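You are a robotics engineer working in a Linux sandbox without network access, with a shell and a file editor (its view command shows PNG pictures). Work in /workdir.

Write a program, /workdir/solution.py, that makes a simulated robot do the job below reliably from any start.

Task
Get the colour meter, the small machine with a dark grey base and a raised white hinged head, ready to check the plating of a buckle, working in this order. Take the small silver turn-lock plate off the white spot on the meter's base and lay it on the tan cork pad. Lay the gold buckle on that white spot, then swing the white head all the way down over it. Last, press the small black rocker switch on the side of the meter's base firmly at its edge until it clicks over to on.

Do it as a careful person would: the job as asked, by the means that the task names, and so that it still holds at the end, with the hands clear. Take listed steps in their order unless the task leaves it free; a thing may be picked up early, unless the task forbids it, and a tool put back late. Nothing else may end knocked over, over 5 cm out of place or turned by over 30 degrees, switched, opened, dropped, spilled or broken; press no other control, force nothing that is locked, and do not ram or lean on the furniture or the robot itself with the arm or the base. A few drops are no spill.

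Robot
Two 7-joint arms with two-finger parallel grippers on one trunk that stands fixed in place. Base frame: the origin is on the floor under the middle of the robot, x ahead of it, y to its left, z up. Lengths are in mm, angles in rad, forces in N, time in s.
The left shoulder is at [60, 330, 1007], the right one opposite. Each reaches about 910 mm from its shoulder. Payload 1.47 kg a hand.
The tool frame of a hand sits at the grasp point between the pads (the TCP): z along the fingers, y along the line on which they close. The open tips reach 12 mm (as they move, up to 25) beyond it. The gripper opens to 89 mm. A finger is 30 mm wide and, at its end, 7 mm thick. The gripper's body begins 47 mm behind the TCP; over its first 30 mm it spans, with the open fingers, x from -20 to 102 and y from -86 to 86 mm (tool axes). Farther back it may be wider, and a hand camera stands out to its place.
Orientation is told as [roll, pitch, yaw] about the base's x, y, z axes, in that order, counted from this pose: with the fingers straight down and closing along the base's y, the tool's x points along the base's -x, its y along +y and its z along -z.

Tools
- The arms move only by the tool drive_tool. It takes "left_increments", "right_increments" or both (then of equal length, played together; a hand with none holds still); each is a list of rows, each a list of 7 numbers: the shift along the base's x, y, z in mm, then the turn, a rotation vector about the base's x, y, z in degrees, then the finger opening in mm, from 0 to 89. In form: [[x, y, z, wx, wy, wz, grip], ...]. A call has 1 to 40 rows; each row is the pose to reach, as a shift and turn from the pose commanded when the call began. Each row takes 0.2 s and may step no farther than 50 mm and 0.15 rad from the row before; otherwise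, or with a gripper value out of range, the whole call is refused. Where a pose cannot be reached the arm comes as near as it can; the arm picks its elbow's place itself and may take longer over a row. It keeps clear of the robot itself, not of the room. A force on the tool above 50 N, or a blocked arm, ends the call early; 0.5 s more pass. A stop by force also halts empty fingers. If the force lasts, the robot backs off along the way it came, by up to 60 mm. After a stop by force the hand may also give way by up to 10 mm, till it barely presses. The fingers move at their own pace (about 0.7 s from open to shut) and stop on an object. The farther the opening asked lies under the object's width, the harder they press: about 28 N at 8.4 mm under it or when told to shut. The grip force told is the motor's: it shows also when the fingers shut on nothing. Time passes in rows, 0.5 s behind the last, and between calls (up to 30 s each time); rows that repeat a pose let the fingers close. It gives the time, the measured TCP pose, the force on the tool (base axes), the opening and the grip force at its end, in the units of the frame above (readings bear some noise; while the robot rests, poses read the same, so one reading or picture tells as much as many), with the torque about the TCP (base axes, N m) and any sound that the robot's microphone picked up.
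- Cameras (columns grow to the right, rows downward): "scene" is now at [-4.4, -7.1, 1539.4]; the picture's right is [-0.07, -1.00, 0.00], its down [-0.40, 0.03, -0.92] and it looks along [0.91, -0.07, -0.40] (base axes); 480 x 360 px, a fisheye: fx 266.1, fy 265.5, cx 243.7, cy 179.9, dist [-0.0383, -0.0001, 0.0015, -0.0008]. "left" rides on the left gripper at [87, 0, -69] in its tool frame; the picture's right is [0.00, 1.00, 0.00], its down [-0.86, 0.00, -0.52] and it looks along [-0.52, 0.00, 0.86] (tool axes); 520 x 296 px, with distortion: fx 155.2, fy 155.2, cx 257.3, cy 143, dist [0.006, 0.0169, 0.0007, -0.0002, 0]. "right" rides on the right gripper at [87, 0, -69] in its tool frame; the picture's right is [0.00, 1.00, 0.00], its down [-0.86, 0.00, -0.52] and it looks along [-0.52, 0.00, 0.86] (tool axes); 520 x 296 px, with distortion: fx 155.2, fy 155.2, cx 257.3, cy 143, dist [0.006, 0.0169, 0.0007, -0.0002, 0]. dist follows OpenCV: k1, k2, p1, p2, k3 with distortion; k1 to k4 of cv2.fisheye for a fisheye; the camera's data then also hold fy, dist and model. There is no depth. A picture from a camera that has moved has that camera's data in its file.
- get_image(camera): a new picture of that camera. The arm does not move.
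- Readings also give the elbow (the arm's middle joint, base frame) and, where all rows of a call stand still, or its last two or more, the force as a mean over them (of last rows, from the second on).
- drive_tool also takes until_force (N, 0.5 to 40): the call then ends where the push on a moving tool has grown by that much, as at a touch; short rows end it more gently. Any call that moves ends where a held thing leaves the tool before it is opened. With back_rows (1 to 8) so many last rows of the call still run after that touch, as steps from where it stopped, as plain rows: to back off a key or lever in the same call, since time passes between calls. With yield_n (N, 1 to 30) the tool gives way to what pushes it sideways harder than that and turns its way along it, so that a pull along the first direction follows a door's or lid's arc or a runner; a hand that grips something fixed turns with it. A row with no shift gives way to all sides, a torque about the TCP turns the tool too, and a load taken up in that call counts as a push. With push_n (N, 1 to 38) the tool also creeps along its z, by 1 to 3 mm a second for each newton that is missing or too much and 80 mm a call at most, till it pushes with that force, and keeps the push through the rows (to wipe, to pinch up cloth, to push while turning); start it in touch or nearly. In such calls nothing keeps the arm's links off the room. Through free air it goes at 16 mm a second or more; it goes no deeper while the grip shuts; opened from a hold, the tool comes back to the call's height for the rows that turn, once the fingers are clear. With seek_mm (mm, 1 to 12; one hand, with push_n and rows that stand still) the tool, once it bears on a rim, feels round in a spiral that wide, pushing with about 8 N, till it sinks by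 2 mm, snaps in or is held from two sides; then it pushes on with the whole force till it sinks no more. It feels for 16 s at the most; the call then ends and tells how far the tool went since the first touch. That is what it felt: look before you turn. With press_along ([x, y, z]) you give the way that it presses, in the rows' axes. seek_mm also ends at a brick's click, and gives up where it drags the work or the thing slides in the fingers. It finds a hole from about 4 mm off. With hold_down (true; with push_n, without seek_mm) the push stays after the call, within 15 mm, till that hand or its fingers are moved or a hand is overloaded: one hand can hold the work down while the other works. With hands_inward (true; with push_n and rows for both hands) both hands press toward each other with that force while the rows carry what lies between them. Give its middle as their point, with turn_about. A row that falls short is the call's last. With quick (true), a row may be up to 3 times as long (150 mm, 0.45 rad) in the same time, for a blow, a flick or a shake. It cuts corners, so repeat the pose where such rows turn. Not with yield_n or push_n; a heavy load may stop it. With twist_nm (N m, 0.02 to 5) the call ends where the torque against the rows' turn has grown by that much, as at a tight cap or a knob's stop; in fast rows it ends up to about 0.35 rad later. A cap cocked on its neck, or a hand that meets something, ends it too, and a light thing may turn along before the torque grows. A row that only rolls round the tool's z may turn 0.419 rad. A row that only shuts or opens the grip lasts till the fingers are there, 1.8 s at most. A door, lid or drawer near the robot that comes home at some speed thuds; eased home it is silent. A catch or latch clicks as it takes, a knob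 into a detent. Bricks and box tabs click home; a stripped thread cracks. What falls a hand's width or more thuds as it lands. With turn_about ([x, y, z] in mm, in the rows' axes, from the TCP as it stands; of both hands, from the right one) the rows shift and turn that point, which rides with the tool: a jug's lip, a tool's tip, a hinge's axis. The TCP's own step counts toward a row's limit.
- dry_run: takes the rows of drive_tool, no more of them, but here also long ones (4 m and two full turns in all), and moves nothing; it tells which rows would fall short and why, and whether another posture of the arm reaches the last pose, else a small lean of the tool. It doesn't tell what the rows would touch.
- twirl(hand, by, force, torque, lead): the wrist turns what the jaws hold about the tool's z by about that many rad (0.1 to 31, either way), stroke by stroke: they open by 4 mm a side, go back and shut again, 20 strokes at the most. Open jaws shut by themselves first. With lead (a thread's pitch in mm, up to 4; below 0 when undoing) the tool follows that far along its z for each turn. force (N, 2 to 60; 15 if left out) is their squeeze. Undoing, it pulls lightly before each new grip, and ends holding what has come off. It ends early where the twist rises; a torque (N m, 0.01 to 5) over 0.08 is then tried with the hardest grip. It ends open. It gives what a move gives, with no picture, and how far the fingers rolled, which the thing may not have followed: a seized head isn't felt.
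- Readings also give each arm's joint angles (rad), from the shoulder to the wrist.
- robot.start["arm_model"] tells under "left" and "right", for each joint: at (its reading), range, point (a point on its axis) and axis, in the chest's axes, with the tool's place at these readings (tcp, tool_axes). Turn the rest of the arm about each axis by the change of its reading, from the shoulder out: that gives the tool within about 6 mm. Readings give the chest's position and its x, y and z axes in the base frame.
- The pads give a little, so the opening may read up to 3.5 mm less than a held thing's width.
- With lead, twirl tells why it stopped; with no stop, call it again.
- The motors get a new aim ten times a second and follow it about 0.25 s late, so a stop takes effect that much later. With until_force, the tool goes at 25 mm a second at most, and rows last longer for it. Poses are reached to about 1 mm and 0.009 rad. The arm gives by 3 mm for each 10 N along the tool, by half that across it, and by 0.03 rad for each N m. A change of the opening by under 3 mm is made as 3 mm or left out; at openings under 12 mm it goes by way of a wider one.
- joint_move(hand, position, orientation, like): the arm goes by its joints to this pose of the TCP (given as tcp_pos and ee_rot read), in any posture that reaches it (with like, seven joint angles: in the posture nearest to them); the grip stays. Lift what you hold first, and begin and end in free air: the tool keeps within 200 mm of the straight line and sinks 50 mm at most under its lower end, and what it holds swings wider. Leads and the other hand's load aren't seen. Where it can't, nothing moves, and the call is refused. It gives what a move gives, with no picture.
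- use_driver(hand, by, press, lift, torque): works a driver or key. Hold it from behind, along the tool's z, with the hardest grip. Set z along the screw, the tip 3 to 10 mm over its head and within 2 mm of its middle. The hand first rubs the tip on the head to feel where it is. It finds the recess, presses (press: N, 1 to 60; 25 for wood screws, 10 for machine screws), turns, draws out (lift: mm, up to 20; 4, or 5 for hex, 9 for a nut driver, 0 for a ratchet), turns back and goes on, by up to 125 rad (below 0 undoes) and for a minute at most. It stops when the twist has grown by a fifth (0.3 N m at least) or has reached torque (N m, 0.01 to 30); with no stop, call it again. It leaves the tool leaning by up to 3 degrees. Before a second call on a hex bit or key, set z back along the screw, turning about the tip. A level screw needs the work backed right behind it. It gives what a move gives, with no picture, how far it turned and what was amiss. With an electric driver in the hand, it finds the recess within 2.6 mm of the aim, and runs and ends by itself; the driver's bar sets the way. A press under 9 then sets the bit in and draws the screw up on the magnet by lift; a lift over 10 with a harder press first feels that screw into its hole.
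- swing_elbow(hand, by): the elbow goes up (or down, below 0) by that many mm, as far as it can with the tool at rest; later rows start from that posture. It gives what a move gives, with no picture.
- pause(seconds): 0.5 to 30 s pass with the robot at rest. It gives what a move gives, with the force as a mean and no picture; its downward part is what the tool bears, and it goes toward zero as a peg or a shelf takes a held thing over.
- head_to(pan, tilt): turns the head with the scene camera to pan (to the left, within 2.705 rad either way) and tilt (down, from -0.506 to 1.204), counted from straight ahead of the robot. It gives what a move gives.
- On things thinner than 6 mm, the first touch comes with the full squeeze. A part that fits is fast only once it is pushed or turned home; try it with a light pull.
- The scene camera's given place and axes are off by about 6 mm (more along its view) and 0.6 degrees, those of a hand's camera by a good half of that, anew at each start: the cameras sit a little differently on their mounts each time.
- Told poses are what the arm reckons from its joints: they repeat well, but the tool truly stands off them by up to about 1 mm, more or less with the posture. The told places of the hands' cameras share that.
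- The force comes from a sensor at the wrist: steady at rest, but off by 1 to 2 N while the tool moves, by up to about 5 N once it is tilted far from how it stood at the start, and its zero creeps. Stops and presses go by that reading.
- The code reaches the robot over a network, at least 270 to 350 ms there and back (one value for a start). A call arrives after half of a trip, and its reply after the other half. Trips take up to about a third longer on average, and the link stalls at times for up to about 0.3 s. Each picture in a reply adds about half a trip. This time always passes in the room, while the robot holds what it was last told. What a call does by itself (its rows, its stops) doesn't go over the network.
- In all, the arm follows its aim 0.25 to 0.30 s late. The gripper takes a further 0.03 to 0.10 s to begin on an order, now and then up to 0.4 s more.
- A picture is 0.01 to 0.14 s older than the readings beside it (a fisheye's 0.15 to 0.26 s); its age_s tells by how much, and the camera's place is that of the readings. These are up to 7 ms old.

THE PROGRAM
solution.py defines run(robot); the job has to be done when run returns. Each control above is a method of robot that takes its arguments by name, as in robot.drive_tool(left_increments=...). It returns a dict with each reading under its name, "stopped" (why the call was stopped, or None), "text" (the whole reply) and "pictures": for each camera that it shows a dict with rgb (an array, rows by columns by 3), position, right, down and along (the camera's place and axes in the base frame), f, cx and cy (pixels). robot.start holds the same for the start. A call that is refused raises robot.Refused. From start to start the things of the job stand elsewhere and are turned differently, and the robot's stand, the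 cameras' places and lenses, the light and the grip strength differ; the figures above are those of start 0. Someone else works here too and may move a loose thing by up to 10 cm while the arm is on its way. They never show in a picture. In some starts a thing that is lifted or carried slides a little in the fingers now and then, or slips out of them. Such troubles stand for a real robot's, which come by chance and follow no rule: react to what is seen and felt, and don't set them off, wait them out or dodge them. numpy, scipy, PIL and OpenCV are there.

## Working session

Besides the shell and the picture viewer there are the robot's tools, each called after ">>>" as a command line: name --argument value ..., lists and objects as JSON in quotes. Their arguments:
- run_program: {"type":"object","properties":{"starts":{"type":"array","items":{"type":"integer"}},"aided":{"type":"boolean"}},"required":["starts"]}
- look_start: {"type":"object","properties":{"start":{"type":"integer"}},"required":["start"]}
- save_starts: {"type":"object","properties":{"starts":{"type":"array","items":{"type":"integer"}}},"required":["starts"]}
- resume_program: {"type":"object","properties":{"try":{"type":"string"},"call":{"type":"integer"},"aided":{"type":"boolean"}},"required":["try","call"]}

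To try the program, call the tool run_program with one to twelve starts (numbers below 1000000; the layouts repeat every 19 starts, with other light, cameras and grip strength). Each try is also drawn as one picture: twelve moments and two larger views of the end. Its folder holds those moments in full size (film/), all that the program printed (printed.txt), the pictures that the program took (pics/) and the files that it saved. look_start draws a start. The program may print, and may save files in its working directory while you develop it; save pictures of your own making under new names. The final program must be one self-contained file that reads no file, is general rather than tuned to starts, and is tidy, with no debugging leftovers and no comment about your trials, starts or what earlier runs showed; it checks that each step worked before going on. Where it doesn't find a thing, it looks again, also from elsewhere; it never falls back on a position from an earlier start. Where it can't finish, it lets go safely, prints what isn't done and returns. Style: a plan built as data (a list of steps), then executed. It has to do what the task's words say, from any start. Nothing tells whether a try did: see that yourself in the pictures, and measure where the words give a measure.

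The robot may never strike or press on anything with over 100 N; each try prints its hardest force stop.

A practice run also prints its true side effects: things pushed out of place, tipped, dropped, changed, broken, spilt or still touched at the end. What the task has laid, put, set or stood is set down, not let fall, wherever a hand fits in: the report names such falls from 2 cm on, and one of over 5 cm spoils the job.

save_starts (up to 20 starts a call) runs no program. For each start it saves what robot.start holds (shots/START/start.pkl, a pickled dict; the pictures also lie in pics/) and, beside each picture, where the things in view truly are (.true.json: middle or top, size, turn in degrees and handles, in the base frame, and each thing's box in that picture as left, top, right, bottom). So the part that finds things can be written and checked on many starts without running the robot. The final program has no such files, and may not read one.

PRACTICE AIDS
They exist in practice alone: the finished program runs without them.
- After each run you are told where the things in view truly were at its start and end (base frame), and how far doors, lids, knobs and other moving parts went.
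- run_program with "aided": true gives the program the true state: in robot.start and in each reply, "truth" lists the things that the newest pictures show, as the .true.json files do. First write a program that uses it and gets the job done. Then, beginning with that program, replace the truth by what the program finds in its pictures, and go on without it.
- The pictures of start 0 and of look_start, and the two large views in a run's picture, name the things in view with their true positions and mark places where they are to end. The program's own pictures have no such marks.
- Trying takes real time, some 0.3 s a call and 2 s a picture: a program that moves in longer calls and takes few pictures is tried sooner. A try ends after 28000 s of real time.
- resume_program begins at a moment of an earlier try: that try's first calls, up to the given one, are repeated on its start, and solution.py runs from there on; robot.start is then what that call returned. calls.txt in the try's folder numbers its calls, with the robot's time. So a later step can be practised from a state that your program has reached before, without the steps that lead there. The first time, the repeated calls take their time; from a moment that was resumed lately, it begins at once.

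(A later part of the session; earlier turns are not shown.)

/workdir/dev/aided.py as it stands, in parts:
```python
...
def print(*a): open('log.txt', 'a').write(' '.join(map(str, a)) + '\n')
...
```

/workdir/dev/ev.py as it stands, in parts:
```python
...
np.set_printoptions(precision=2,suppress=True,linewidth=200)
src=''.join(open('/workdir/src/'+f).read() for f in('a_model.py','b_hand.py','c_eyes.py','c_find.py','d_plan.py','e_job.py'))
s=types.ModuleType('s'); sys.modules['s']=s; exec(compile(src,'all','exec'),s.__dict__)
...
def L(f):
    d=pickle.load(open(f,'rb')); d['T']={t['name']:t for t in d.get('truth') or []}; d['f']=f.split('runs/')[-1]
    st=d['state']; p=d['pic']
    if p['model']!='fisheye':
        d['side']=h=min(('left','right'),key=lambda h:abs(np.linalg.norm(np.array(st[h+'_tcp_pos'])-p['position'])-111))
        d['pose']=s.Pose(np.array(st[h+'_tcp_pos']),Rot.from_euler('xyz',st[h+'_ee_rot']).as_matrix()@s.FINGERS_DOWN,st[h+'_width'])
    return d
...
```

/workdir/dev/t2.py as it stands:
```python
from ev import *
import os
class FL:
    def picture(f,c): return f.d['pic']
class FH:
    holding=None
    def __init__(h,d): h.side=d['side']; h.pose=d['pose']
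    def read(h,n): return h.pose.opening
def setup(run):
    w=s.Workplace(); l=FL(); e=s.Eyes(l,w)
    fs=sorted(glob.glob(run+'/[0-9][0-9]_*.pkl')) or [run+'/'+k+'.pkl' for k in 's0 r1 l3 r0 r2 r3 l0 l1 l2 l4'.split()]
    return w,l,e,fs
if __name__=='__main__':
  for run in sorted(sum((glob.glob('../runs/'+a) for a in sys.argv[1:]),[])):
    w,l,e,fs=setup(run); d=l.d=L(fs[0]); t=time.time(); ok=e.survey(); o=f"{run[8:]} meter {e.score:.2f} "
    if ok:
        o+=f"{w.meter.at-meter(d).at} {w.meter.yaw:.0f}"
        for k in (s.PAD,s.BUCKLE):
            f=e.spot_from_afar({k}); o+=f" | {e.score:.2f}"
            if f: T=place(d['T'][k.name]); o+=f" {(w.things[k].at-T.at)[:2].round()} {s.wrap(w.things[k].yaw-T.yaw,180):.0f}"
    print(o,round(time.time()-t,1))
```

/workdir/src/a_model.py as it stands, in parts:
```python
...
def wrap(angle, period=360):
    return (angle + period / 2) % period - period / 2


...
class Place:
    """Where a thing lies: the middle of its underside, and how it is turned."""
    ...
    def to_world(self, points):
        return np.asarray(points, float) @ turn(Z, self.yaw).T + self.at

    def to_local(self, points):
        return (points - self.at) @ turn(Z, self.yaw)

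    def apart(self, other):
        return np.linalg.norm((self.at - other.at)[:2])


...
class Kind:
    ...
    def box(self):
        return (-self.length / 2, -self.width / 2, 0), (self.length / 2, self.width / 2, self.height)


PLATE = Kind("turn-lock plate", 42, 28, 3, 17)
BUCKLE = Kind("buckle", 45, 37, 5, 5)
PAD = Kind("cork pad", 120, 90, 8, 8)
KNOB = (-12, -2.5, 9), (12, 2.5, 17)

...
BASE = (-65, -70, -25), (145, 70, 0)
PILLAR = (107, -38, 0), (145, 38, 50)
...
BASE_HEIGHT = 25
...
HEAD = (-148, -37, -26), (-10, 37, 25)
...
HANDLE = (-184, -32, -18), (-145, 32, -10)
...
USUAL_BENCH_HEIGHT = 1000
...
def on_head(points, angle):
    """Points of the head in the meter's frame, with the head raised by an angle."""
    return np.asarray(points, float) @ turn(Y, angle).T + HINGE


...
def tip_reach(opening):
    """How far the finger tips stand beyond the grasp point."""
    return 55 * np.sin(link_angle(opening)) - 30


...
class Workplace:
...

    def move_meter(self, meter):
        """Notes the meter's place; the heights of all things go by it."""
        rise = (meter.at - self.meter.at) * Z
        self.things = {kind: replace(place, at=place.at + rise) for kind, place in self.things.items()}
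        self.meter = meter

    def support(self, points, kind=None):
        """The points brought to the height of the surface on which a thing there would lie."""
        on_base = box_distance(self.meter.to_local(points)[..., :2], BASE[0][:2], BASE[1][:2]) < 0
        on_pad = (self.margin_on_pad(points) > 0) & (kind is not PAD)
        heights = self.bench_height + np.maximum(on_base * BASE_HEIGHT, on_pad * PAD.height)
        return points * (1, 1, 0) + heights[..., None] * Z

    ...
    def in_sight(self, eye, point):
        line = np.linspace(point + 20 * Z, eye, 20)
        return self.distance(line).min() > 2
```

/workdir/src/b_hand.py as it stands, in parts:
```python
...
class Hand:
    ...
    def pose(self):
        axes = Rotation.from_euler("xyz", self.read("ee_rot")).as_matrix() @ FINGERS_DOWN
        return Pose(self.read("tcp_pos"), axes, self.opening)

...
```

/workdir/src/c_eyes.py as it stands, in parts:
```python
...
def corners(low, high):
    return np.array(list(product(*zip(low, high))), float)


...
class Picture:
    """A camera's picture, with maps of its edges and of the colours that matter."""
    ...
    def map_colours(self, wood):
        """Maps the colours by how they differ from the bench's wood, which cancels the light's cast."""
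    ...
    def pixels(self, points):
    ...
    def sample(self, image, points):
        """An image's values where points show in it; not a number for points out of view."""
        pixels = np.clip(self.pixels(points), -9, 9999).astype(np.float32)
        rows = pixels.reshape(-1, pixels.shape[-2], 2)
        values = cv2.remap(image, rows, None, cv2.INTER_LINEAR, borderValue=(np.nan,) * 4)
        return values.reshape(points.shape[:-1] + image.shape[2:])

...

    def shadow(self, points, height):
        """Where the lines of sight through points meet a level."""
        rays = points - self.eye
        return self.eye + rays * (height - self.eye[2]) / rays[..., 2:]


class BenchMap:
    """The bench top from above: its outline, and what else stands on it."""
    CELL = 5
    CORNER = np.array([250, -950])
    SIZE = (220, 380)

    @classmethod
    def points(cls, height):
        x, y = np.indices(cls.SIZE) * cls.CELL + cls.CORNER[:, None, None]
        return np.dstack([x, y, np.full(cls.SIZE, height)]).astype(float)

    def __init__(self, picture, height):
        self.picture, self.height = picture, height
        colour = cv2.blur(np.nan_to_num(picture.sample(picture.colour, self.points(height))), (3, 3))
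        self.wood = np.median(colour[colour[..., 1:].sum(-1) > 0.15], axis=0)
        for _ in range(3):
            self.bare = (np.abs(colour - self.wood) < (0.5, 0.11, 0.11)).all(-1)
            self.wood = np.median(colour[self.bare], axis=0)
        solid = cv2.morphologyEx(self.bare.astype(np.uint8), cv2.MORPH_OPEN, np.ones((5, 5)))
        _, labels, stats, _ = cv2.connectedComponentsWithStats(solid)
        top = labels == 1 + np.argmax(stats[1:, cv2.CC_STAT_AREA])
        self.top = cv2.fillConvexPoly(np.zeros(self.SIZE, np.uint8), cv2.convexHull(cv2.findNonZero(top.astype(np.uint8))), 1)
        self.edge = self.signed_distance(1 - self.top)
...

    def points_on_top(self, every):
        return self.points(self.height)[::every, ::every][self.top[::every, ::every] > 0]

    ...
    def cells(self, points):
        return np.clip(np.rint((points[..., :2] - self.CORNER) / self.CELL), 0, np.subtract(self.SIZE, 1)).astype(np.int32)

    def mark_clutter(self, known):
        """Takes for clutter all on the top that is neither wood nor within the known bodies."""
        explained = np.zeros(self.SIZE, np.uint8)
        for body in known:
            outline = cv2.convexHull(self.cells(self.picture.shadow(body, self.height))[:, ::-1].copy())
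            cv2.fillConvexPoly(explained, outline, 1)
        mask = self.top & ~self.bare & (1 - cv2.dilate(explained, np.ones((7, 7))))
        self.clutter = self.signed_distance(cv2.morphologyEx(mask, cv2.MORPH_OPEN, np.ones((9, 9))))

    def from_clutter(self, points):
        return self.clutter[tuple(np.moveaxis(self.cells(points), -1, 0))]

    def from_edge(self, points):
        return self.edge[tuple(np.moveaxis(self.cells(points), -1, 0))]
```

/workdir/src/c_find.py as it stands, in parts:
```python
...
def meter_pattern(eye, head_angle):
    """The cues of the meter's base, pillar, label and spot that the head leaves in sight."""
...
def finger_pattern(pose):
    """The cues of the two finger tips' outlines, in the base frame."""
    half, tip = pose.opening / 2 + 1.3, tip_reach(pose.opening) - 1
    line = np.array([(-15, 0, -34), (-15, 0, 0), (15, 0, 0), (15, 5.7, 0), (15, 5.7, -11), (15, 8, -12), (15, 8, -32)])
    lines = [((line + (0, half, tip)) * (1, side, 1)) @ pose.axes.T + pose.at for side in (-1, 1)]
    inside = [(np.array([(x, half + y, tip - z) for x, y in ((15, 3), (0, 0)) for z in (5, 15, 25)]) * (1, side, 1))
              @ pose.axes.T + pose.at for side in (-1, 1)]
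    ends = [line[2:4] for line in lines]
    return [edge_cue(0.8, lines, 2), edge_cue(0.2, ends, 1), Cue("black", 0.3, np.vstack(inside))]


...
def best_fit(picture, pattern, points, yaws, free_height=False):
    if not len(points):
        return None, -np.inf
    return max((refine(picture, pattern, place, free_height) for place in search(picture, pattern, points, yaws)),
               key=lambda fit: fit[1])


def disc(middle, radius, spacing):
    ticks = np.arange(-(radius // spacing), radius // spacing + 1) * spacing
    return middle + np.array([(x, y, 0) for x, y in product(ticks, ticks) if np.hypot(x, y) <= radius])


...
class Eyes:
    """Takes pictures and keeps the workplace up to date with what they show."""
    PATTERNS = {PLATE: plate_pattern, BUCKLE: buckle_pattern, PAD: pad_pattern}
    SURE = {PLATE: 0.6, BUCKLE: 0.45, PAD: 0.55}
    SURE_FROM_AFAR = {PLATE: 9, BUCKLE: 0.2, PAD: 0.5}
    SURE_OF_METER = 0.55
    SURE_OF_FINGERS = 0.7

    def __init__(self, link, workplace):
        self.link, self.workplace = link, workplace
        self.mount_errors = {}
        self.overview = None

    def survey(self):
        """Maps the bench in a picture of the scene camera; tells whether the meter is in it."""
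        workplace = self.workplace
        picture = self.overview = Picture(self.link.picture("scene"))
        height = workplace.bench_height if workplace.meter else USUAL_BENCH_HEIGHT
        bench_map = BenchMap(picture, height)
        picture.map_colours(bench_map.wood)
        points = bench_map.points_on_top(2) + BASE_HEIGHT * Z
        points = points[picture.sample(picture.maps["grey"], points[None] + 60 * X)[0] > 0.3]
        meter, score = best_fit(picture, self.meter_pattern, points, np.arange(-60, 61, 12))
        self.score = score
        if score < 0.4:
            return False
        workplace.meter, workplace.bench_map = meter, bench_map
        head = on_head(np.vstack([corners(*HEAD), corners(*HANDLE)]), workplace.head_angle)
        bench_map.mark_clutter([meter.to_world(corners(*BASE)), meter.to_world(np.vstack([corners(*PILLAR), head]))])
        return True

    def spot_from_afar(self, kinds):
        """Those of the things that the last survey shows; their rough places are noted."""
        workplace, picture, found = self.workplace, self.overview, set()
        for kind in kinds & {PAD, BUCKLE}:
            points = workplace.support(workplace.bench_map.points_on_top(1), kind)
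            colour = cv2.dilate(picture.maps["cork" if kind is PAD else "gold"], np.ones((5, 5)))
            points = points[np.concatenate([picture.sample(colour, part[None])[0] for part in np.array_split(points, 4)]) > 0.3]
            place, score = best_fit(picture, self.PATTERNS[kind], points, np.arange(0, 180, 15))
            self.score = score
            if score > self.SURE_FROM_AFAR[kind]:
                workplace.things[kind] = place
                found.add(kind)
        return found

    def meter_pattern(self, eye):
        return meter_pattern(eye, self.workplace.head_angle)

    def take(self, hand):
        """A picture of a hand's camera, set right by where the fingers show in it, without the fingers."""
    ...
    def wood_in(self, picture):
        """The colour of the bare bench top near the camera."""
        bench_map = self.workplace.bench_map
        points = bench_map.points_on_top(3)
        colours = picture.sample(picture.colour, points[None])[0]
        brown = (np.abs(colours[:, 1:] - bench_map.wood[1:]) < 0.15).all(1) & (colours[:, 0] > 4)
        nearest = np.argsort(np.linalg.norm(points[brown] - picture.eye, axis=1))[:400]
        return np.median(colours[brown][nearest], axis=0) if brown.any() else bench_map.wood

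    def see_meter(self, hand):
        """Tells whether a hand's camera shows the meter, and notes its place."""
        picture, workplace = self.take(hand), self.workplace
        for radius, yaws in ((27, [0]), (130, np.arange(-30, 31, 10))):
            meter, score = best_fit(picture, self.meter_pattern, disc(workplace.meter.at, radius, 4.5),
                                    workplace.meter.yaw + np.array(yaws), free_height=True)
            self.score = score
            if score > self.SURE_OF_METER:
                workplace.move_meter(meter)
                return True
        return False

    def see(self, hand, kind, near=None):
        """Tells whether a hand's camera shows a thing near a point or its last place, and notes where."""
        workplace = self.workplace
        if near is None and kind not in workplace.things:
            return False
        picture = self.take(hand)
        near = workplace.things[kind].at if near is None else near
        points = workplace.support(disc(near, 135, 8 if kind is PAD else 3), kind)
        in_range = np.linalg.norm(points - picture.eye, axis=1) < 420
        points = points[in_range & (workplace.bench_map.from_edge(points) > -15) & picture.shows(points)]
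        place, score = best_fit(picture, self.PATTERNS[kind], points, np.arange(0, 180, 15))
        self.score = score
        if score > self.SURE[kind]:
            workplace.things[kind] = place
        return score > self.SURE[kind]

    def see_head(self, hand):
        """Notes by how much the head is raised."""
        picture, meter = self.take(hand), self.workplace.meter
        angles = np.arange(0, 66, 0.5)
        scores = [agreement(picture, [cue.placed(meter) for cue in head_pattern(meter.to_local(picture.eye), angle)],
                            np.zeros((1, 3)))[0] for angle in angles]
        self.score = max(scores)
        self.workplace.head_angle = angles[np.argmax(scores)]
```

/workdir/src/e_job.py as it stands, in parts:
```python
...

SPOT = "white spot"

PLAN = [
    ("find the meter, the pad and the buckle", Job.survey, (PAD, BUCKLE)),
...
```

```bash
cd /workdir/src && python - <<'E'
s=open('c_find.py').read()
a=s.index('    def survey(self):'); b=s.index('    def meter_pattern(self, eye):')
s=s[:a]+'''    def survey(self):
        """Notes roughly what the scene camera shows; gives the things seen, or None without the meter."""
        workplace, picture = self.workplace, Picture(self.link.picture("scene"))
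        bench_map = BenchMap(picture, workplace.bench_height if workplace.meter else USUAL_BENCH_HEIGHT)
        picture.map_colours(bench_map.wood)
        points = bench_map.points_on_top(2) + BASE_HEIGHT * Z
        points = points[picture.sample(picture.maps["grey"], points + 60 * X) > 0.3]
        meter, score = best_fit(picture, self.meter_pattern, points, np.arange(-60, 61, 12))
        if score < self.SURE_OF_METER_FROM_AFAR:
            return None
        workplace.meter, workplace.bench_map, self.rough = meter, bench_map, {METER}
        head = on_head(np.vstack([corners(*HEAD), corners(*HANDLE)]), workplace.head_angle)
        known = [meter.to_world(corners(*BASE)), meter.to_world(np.vstack([corners(*PILLAR), head]))]
        if self.spot(picture, PAD, "cork", bench_map.points_on_top(2)):
            known.append(workplace.things[PAD].to_world(corners(*PAD.box())))
        bench_map.mark_clutter(known)
        points = bench_map.points_on_top(1)
        self.spot(picture, BUCKLE, "gold", points[bench_map.from_clutter(points) > 12])
        return self.rough

    def spot(self, picture, kind, colour, points):
        points = self.workplace.support(points, kind)
        points = points[picture.sample(cv2.dilate(picture.maps[colour], np.ones((5, 5))), points) > 0.3]
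        place, score = best_fit(picture, self.PATTERNS[kind], points, np.arange(0, 180, 15))
        if score > self.SURE_FROM_AFAR[kind]:
            self.workplace.things[kind] = place
            self.rough.add(kind)
        return kind in self.rough

'''+s[b:]
s=s.replace("""    SURE_FROM_AFAR = {PLATE: 9, BUCKLE: 0.2, PAD: 0.5}
""","""    SURE_FROM_AFAR = {BUCKLE: 0.25, PAD: 0.6}
    SURE_OF_METER_FROM_AFAR = 0.45
""").replace("        self.overview = None\n","        self.rough = set()    # what is known from the scene camera only\n")
s=s.replace("""                workplace.move_meter(meter)
                return True
""","""                self.note_meter(meter)
                return True
""").replace('''    def see(self, hand, kind''','''    def note_meter(self, meter):
        """Heights go by the meter's, and what was seen from afar is off by as much as the meter was."""
        workplace = self.workplace
        shift = meter.at - workplace.meter.at
        for kind, place in workplace.things.items():
            workplace.things[kind] = replace(place, at=place.at + (shift if kind in self.rough else shift * Z))
        if METER in self.rough:
            workplace.bench_map.move(shift)
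        workplace.meter, self.rough = meter, set()

    def see(self, hand, kind''')
s=s.replace("            self.score = score\n","").replace("        self.score = score\n","").replace("        self.score = max(scores)\n","")
s=s.replace("picture.sample(picture.colour, points[None])[0]","picture.sample(picture.colour, points)")
s=s.replace("half, tip = pose.opening / 2 + 1.3, tip_reach(pose.opening) - 1","half, tip = pose.opening / 2 + 1.1, tip_reach(pose.opening) - 1.5")
open('c_find.py','w').write(s)
s=open('c_eyes.py').read()
a=s.index('        pixels = np.clip(self.pixels(points)'); b=s.index('    def shadow(self')
s=s[:a]+'''        pixels = np.clip(self.pixels(points), -9, 9999).astype(np.float32).reshape(-1, 2)
        rows = np.resize(pixels, (len(pixels) // 64 + 1, 64, 2))
        values = cv2.remap(image, rows, None, cv2.INTER_LINEAR, borderValue=(np.nan,) * 4)
        return values.reshape(-1, *image.shape[2:])[:len(pixels)].reshape(points.shape[:-1] + image.shape[2:])

    def shows(self, points):
        return np.isfinite(self.sample(self.colour, points)[:, 0])

'''+s[b:]
s=s.replace('''    CORNER = np.array([250, -950])
    SIZE = (220, 380)

    @classmethod
    def points(cls, height):
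        x, y = np.indices(cls.SIZE) * cls.CELL + cls.CORNER[:, None, None]
        return np.dstack([x, y, np.full(cls.SIZE, height)]).astype(float)

    def __init__(self, picture, height):
        self.picture, self.height = picture, height
        colour = cv2.blur(np.nan_to_num(picture.sample(picture.colour, self.points(height))), (3, 3))
''','''    SIZE = (220, 380)

    def __init__(self, picture, height):
        self.picture = picture
        self.corner = np.array([250.0, -950.0, height])
        colour = cv2.blur(np.nan_to_num(picture.sample(picture.colour, self.points())), (3, 3))
''').replace('''    def points_on_top(self, every):
        return self.points(self.height)''','''    def move(self, shift):
        self.corner = self.corner + shift

    def points(self):
        return self.corner + self.CELL * np.dstack([*np.indices(self.SIZE), np.zeros(self.SIZE)])

    def points_on_top(self, every):
        return self.points()''').replace("(points[..., :2] - self.CORNER)","(points - self.corner)[..., :2]").replace("shadow(body, self.height)","shadow(body, self.corner[2])")
open('c_eyes.py','w').write(s)
s=open('a_model.py').read()
a=s.index('    def move_meter(self'); b=s.index('    def support(self')
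s=s[:a]+s[b:]
s=s.replace('''KNOB = (''','''METER, SPOT = "colour meter", "white spot"
KNOB = (''')
open('a_model.py','w').write(s)
s=open('e_job.py').read()
s=s.replace('''SPOT = "white spot"

''','')
open('e_job.py','w').write(s)
E
cat > ../dev/t3.py <<'E'
from t2 import *
from multiprocessing import Pool
cv2.setNumThreads(1)
last=[None]
_bf=s.best_fit
def bf(*a,**k): r=_bf(*a,**k); last[0]=r; return r
s.best_fit=bf
def job(run):
    w,l,e,fs=setup(run); rng=np.random.default_rng(0); R=[]
    d0=l.d=L(fs[0]); e.survey(); T=dict(d0['T'])
    for f in fs[1:]:
        d=l.d=L(f); T.update(d['T'])
        if 'side' not in d: continue
        h=FH(d); M=s.Place(np.array(T['colour meter stage']['top']),0); w.head_angle=T['colour meter head']['now']
        if 'colour meter' in T: M=s.Place(np.array(T['colour meter']['centre'])*[1,1,0]+[-40,0,1025],0)
        P=e.take(h); tag=f.split('_')[-1][:-4]
        if 'm' in WHAT and P.shows(M.to_world([[0,0,0],[-60,0,0]])).all():
            w.meter=s.Place(M.at+[*rng.uniform(-12,12,2),0],0); t=time.time(); e.see_meter(h); m,sc=last[0]
            R.append(('meter',d['f'],sc,m.at-M.at,m.yaw,np.linalg.norm(M.at-P.eye),tag,0,time.time()-t))
        w.meter=M; w.things={k:place(T[k.name]) for k in(s.PAD,s.PLATE,s.BUCKLE)}
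        for k,c in((s.PAD,'c'),(s.PLATE,'p'),(s.BUCKLE,'b')):
            p=place(T[k.name]); dist=np.linalg.norm(p.at-P.eye)
            if c not in WHAT or k.name not in d['T'] or dist>400 or not P.shows(p.to_world(s.corners(*k.box()))).all() or abs(p.at[2]-w.support(p.at,k)[2])>2 or not w.in_sight(P.eye,p.at): continue
            t=time.time(); e.see(h,k,p.at+[*rng.uniform(-50,50,2),0]); t=time.time()-t; m,sc=last[0]; w.things[k]=p
            pts=w.support(s.disc(p.at,150,8 if k is s.PAD else 3),k); pts=pts[(np.linalg.norm(pts-p.at,axis=1)>k.length*1.1)&(np.linalg.norm(pts-P.eye,axis=1)<420)&(w.bench_map.from_edge(pts)>-15)&P.shows(pts)]
            fp,neg=_bf(P,e.PATTERNS[k],pts,np.arange(0,180,15))
            if fp.apart(p)<k.length*.6: neg=0
            R.append((k.name,d['f'],sc,m.at-p.at,s.wrap(m.yaw-p.yaw,180),dist,tag,neg,t,M.to_local(fp.at)))
    return R
WHAT=sys.argv[1]
if __name__=='__main__':
    runs=sorted(sum((glob.glob('../runs/'+a) for a in sys.argv[2:]),[]))
    R=sum(Pool(2).map(job,runs,1),[]); pickle.dump(R,open('/tmp/R.pkl','wb'))
    for n in sorted({r[0] for r in R}):
        for lo,hi in((0,190),(190,270),(270,999)):
            Q=[r for r in R if r[0]==n and lo<r[5]<=hi]
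            if not Q: continue
            E=np.array([[*r[3],r[4]] for r in Q]); sc=np.array([r[2] for r in Q]); ng=np.array([r[7] for r in Q]); good=(np.linalg.norm(E[:,:3],axis=1)<(12 if hi>300 or n=='cork pad' else 6))&(abs(E[:,3])<15)
            print(n,lo,len(Q),'bad',(~good).sum(),'mean',E[good].mean(0),'sd',E[good].std(0),'score',np.percentile(sc[good],[0,5,50]),'neg',np.percentile(ng,[50,90,100]),'t %.1f'%np.mean([r[8] for r in Q]))
            for r in [r for r,g in zip(Q,good) if not g][:6]: print('     ',r[1],round(r[2],2),r[3].round(),round(r[4]),round(r[5]))
E
cd ../dev; time python t3.py mcpb '013_*' '014_*'
```

```text
buckle 0 10 bad 0 mean [-0.18 -0.26  0.   -0.25] sd [1.07 1.44 0.   1.97] score [0.88 0.88 0.96] neg [0.18 0.19 0.19] t 0.7
buckle 190 18 bad 0 mean [-1.02  0.14  0.    0.44] sd [1.14 1.27 0.   2.47] score [0.44 0.61 0.79] neg [0.12 0.24 0.28] t 0.7
buckle 270 24 bad 1 mean [-1.64 -1.83  0.   -1.05] sd [2.78 4.01 0.   2.35] score [0.47 0.51 0.63] neg [0.12 0.19 0.23] t 0.6
      014_start30/17_plate.pkl 0.21 [ 69. -64.   0.] -8 373
cork pad 0 7 bad 0 mean [0.85 0.32 0.   0.35] sd [0.83 1.05 0.   0.69] score [0.8  0.81 0.84] neg [0.11 0.13 0.14] t 0.4
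cork pad 270 25 bad 0 mean [-0.11 -2.49  0.    0.24] sd [4.41 1.98 0.   0.65] score [0.74 0.78 0.85] neg [0.1  0.17 0.52] t 0.3
meter 0 78 bad 3 mean [-0.48 -0.29 -0.48 -0.24] sd [0.87 0.94 0.93 0.4 ] score [0.42 0.6  0.74] neg [0. 0. 0.] t 0.6
      013_start19/16_meter.pkl 0.46 [19.  6. -9.] -2 182
      013_start21/14_meter.pkl 0.5 [10.  4. -6.] -2 185
      013_start23/14_meter.pkl 0.47 [11.  5. -3.] -2 186
meter 190 80 bad 1 mean [-0.17 -0.22 -0.73 -0.22] sd [0.84 1.24 1.05 0.35] score [0.55 0.58 0.75] neg [0. 0. 0.] t 0.5
      013_start22/10_buckle.pkl 0.7 [ 5. -4. -1.] 0 260
meter 270 9 bad 0 mean [ 0.22  1.12 -0.98  0.87] sd [1.37 3.68 1.18 2.74] score [0.49 0.54 0.75] neg [0. 0. 0.] t 0.7
turn-lock plate 0 57 bad 10 mean [-0.25 -0.29  0.   -1.21] sd [2.3  1.54 0.   3.04] score [0.42 0.51 0.65] neg [0.47 0.64 0.76] t 0.9
      013_start19/02_meter.pkl 0.74 [-64. -10. -25.] 0 188
      013_start21/05_plate.pkl 0.57 [  71. -105.  -25.] -89 149
      013_start22/05_plate.pkl 0.51 [134.  -3. -25.] 42 147
      013_start23/05_plate.pkl 0.41 [ 82. -10.   0.] 45 145
      013_start26/03_pad.pkl 0.47 [-6.  1.  0.] -3 186
      013_start26/04_plate.pkl 0.48 [-6.  2.  0.] -3 186
turn-lock plate 190 61 bad 5 mean [-0.29 -0.75  0.   -0.9 ] sd [1.99 1.74 0.   1.89] score [0.43 0.51 0.6 ] neg [0.42 0.55 0.64] t 1.0
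      013_start21/14_meter.pkl 0.52 [ 30. 135.  17.] -86 245
      013_start24/03_pad.pkl 0.62 [ 42. 133. -25.] 45 190
      013_start26/07_plate.pkl 0.42 [  20. -147.   -8.] 87 207
      014_start31/07_plate.pkl 0.56 [-2. -6.  0.] -1 212
      014_start32/22_plate.pkl 0.65 [-60. -25. -25.] 69 193
turn-lock plate 270 10 bad 7 mean [-1.69  1.81  0.   -1.97] sd [0.95 2.88 0.   4.07] score [0.46 0.47 0.56] neg [0.57 0.67 0.74] t 0.9
      013_start19/12_meter.pkl 0.67 [-27.  13.   0.] 0 356
      013_start19/15_meter.pkl 0.63 [131.  60.  -8.] 27 304
      013_start21/08_meter.pkl 0.54 [ 52. -20.  -8.] 24 313
      013_start21/09_buckle.pkl 0.55 [ 30. -38.   0.] -76 313
      013_start23/11_meter.pkl 0.75 [ 55. -32.   0.] -22 351
      013_start24/12_buckle.pkl 0.44 [ 19. -33.   0.] 87 330
real	4m12.146s
user	8m8.079s
sys	0m1.913s
```

```bash
cd /workdir; ls -la src dev; cat dev/build.sh; cat src/a_model.py
```

```text
dev:
total 104
drwxr-xr-x 2 agent agent 4096 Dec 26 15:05 .
drwxr-xr-x 8 agent agent 4096 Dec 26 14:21 ..
-rw-r--r-- 1 agent agent 2637 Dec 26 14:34 aided.py
-rwxr-xr-x 1 agent agent  372 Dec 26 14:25 build.sh
-rw-r--r-- 1 agent agent 1502 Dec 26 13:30 cam.py
-rw-r--r-- 1 agent agent 1435 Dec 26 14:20 col.py
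-rw-r--r-- 1 agent agent 2551 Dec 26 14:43 collect.py
-rw-r--r-- 1 agent agent  916 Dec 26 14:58 crops.py
-rw-r--r-- 1 agent agent 1624 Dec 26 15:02 ev.py
-rw-r--r-- 1 agent agent 1157 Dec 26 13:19 ex1.py
-rw-r--r-- 1 agent agent 1452 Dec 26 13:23 ex2.py
-rw-r--r-- 1 agent agent  687 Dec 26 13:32 ex3.py
-rw-r--r-- 1 agent agent 3645 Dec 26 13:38 ex4.py
-rw-r--r-- 1 agent agent 1854 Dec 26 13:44 ex5.py
-rw-r--r-- 1 agent agent 1267 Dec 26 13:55 ex6.py
-rw-r--r-- 1 agent agent 1686 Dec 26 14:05 ex7.py
-rw-r--r-- 1 agent agent 1073 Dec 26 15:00 fing.py
-rw-r--r-- 1 agent agent 3150 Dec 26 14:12 geo.py
-rw-r--r-- 1 agent agent 1676 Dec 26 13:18 kin.py
-rw-r--r-- 1 agent agent 1941 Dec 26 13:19 lib.py
-rw-r--r-- 1 agent agent  540 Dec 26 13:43 mont.py
-rw-r--r-- 1 agent agent 1225 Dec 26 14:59 spot.py
-rw-r--r-- 1 agent agent 1118 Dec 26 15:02 t1.py
-rw-r--r-- 1 agent agent  938 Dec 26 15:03 t2.py
-rw-r--r-- 1 agent agent 2819 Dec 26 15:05 t3.py
-rw-r--r-- 1 agent agent 1535 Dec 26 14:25 trace.py

src:
total 80
drwxr-xr-x 2 agent agent  4096 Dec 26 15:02 .
drwxr-xr-x 8 agent agent  4096 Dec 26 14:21 ..
-rw-r--r-- 1 agent agent  9572 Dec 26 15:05 a_model.py
-rw-r--r-- 1 agent agent  6087 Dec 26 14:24 b_hand.py
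-rw-r--r-- 1 agent agent  6612 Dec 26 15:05 c_eyes.py
-rw-r--r-- 1 agent agent 16118 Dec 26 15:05 c_find.py
-rw-r--r-- 1 agent agent 10813 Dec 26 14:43 d_plan.py
-rw-r--r-- 1 agent agent 12650 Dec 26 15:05 e_job.py
#!/bin/bash
cd /workdir/src
case $1 in
 aided) cat a_model.py b_hand.py c_eyes.py d_plan.py e_job.py ../dev/aided.py ../dev/trace.py > ../solution.py;;
 trace) cat a_model.py b_hand.py c_eyes.py c_find.py d_plan.py e_job.py ../dev/trace.py ../dev/trace2.py > ../solution.py;;
 final) cat a_model.py b_hand.py c_eyes.py c_find.py d_plan.py e_job.py > ../solution.py;;
esac
"""Gets the colour meter ready to check the plating of a buckle.

Lengths are in mm, forces in N and angles in degrees, except for joint angles (rad).
"""
from dataclasses import dataclass, replace
from functools import lru_cache
from itertools import islice, product

import cv2
import numpy as np
from scipy.optimize import minimize
from scipy.spatial.transform import Rotation

X, Y, Z = np.eye(3)


class Unfinished(Exception):
    """A step could not be done."""


# ---------------------------------------------------------------- geometry

def turn(axis, degrees):
    """The matrix of a turn about a unit axis."""
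    x, y, z = axis
    cross = np.array([[0, -z, y], [z, 0, -x], [-y, x, 0]])
    angle = np.radians(degrees)
    return np.eye(3) + np.sin(angle) * cross + (1 - np.cos(angle)) * cross @ cross


def heading(azimuth):
    return turn(Z, azimuth)[:, 0]


def wrap(angle, period=360):
    return (angle + period / 2) % period - period / 2


def box_distance(points, low, high):
    """The signed distance of points from a box."""
    beyond = np.maximum(np.subtract(low, points), points - np.asarray(high))
    return np.linalg.norm(np.maximum(beyond, 0), axis=-1) + np.minimum(beyond.max(-1), 0)


@dataclass(frozen=True)
class Place:
    """Where a thing lies: the middle of its underside, and how it is turned."""
    at: np.ndarray
    yaw: float = 0.0

    def to_world(self, points):
        return np.asarray(points, float) @ turn(Z, self.yaw).T + self.at

    def to_local(self, points):
        return (points - self.at) @ turn(Z, self.yaw)

    def apart(self, other):
        return np.linalg.norm((self.at - other.at)[:2])


@dataclass(frozen=True)
class Pose:
    """A hand's grasp point, its tool axes and its finger opening."""
    at: np.ndarray
    axes: np.ndarray
    opening: float

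    def shifted(self, shift):
        return replace(self, at=self.at + shift)

    def opened(self, opening):
        return replace(self, opening=opening)

    def turn_from(self, other):
        """The rotation vector (degrees) that takes the other pose's axes to these."""
        return Rotation.from_matrix(self.axes @ other.axes.T).as_rotvec(degrees=True)

    def backed(self, back, up):
        """The pose drawn back against the way that the fingers point, and raised."""
        ahead = self.axes[:, 2] * (1, 1, 0)
        return self.shifted(up * Z - back * ahead / np.linalg.norm(ahead))


FINGERS_DOWN = np.diag([-1.0, 1.0, -1.0])


def attitude(azimuth, tilt, roll=0):
    """Tool axes with the fingers leant from straight down toward an azimuth."""
    return turn(Z, azimuth) @ turn(Y, -tilt) @ FINGERS_DOWN @ turn(Z, roll)


def subdivide(start, poses, step, turn_step=6):
    """Evenly spaced poses on the straight lines from start through the poses."""
    path = []
    for end in poses:
        shift, spin = end.at - start.at, end.turn_from(start)
        count = int(max(np.linalg.norm(shift) / step, np.linalg.norm(spin) / turn_step)) + 1
        for part in np.arange(1, count + 1) / count:
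            axes = Rotation.from_rotvec(spin * part, degrees=True).as_matrix() @ start.axes
            path.append(Pose(start.at + shift * part, axes, end.opening))
        start = end
    return path


# ---------------------------------------------------------------- the things of the job

@dataclass(frozen=True)
class Kind:
    name: str
    length: float
    width: float
    thickness: float
    height: float

    def box(self):
        return (-self.length / 2, -self.width / 2, 0), (self.length / 2, self.width / 2, self.height)


PLATE = Kind("turn-lock plate", 42, 28, 3, 17)
BUCKLE = Kind("buckle", 45, 37, 5, 5)
PAD = Kind("cork pad", 120, 90, 8, 8)
METER, SPOT = "colour meter", "white spot"
KNOB = (-12, -2.5, 9), (12, 2.5, 17)

# The meter's frame has its origin on top of the base, under the lowered head's nose; x is toward the hinge.
BASE = (-65, -70, -25), (145, 70, 0)
PILLAR = (107, -38, 0), (145, 38, 50)
ROCKER = (33, -80, -22), (57, -70, -4)
ROCKER_EDGE = np.array([45, -78, -6.0])
BASE_HEIGHT = 25
BASE_ROUNDING = 6
SPOT_MIDDLE = np.array([-5, 0, 0.5])
SPOT_RADIUS = 21
HINGE = np.array([105, 0, 55.0])
HEAD_RAISED = 64.5
# The head's frame has its origin on the hinge and lies like the meter's when the head is down.
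HEAD = (-148, -37, -26), (-10, 37, 25)
NOSE = (-118, -13, -51), (-92, 13, -26)
HANDLE = (-184, -32, -18), (-145, 32, -10)
HANDLE_BAR = np.array([-179.5, 0, -14.0])

USUAL_BENCH_HEIGHT = 1000
CLUTTER_HEIGHT = 200


def on_head(points, angle):
    """Points of the head in the meter's frame, with the head raised by an angle."""
    return np.asarray(points, float) @ turn(Y, angle).T + HINGE


# ---------------------------------------------------------------- the gripper's shape

def shell(low, high, step):
    """Points on the faces of a box."""
    ticks = [np.linspace(a, b, int(np.ceil((b - a) / step)) + 1) for a, b in zip(low, high)]
    points = np.array(list(product(*ticks)))
    return points[(np.isclose(points, low) | np.isclose(points, high)).any(1)]


def link_angle(opening):
    return np.arccos((opening / 2 - 8.9) / 55)


def tip_reach(opening):
    """How far the finger tips stand beyond the grasp point."""
    return 55 * np.sin(link_angle(opening)) - 30


def tip_corners(opening):
    outer = opening / 2 + 7
    return np.array(list(product((-15, 15), (-outer, outer), [tip_reach(opening)])))


@lru_cache(None)
def gripper_shape(opening):
    """Points on the fingers, and on the rest of the hand, in the tool's frame."""
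    tip, inner = tip_reach(opening), opening / 2
    swing = link_angle(opening) - np.radians(26.8)
    knuckle = np.array([0, 35 + 55.5 * np.cos(swing), 55.5 * np.sin(swing) - 91])
    finger = np.vstack([shell((-15, inner, tip - 14), (15, inner + 7, tip), 8),
                        shell((-15, inner, tip - 50), (15, inner + 13, tip - 14), 13)])
    links = np.vstack([np.linspace(end, knuckle, 6) + side * X
                       for end in ((0, inner + 13, tip - 42), (0, 45, -90)) for side in (-9, 9)])
    across, along, back = shell((-1, -1, 0), (1, 1, 1), 0.15).T
    body = np.c_[across * (25 + 11 * back), along * (53 - 11 * back), -47 - 103 * back]
    wrist = [40 * heading(a) - b * Z for a in range(0, 360, 20) for b in range(150, 291, 20)]
    connector = shell((-56, -20, -112), (-30, 20, -85), 10)
    camera = shell((-12.5, -12.5, -25), (12.5, 12.5, 0), 13) @ turn(Y, -31.3).T + (87, 0, -69)
    stalk = np.linspace((36, 0, -125), (88, 0, -92), 6)
    mirror = (1, -1, 1)
    return (np.vstack([finger, finger * mirror]),
            np.vstack([links, links * mirror, body, wrist, connector, camera, stalk]))


def tips_on(point, axes, opening):
    """The pose in which the middle of the finger tips' lowest edge is at a point."""
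    corners = tip_corners(opening) @ axes.T
    lowest = corners[corners[:, 2] < corners[:, 2].min() + 0.5].mean(0)
    return Pose(point - lowest, axes, opening)


# ---------------------------------------------------------------- what is known of the bench

class Workplace:
    """The last known places of the things, and the room that they leave the hands."""

    def __init__(self):
        self.meter = None
        self.head_angle = HEAD_RAISED
        self.things = {}
        self.bench_map = None

    @property
    def bench_height(self):
        return self.meter.at[2] - BASE_HEIGHT

    def support(self, points, kind=None):
        """The points brought to the height of the surface on which a thing there would lie."""
        on_base = box_distance(self.meter.to_local(points)[..., :2], BASE[0][:2], BASE[1][:2]) < 0
        on_pad = (self.margin_on_pad(points) > 0) & (kind is not PAD)
        heights = self.bench_height + np.maximum(on_base * BASE_HEIGHT, on_pad * PAD.height)
        return points * (1, 1, 0) + heights[..., None] * Z

    def margin_on_pad(self, points):
        if PAD not in self.things:
            return np.full(points.shape[:-1], -np.inf)
        low, high = PAD.box()
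        return -box_distance(self.things[PAD].to_local(points)[..., :2], low[:2], high[:2])

    def distance(self, points, ignore=None):
        """The distance of points from the bench top, the meter and the loose things."""
        local = self.meter.to_local(points)
        in_head = (local - HINGE) @ turn(Y, self.head_angle)
        distances = [local[:, 2] + BASE_HEIGHT]
        distances += [box_distance(local, *box) for box in (BASE, PILLAR, ROCKER) if box is not ignore]
        distances += [box_distance(in_head, *box) for box in (HEAD, NOSE, HANDLE) if box is not ignore]
        distances += [box_distance(place.to_local(points), *kind.box())
                      for kind, place in self.things.items() if kind is not ignore]
        return np.min(distances, axis=0)

    def clutter_distance(self, points):
        """The distance of points from whatever else stands on the bench."""
        above = points[:, 2] - self.bench_height - CLUTTER_HEIGHT
        return np.maximum(self.bench_map.from_clutter(points), above)

    def clearance(self, pose, ignore=None):
        """The hand's gaps to the known things and to clutter; finger tips may rest on a top."""
        fingers, rest = (part @ pose.axes.T + pose.at for part in gripper_shape(round(pose.opening)))
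        points = np.vstack([fingers + 12 * Z, rest])
        return np.array([self.distance(points, ignore).min(), self.clutter_distance(points).min()])

    def in_sight(self, eye, point):
        line = np.linspace(point + 20 * Z, eye, 20)
        return self.distance(line).min() > 2
```

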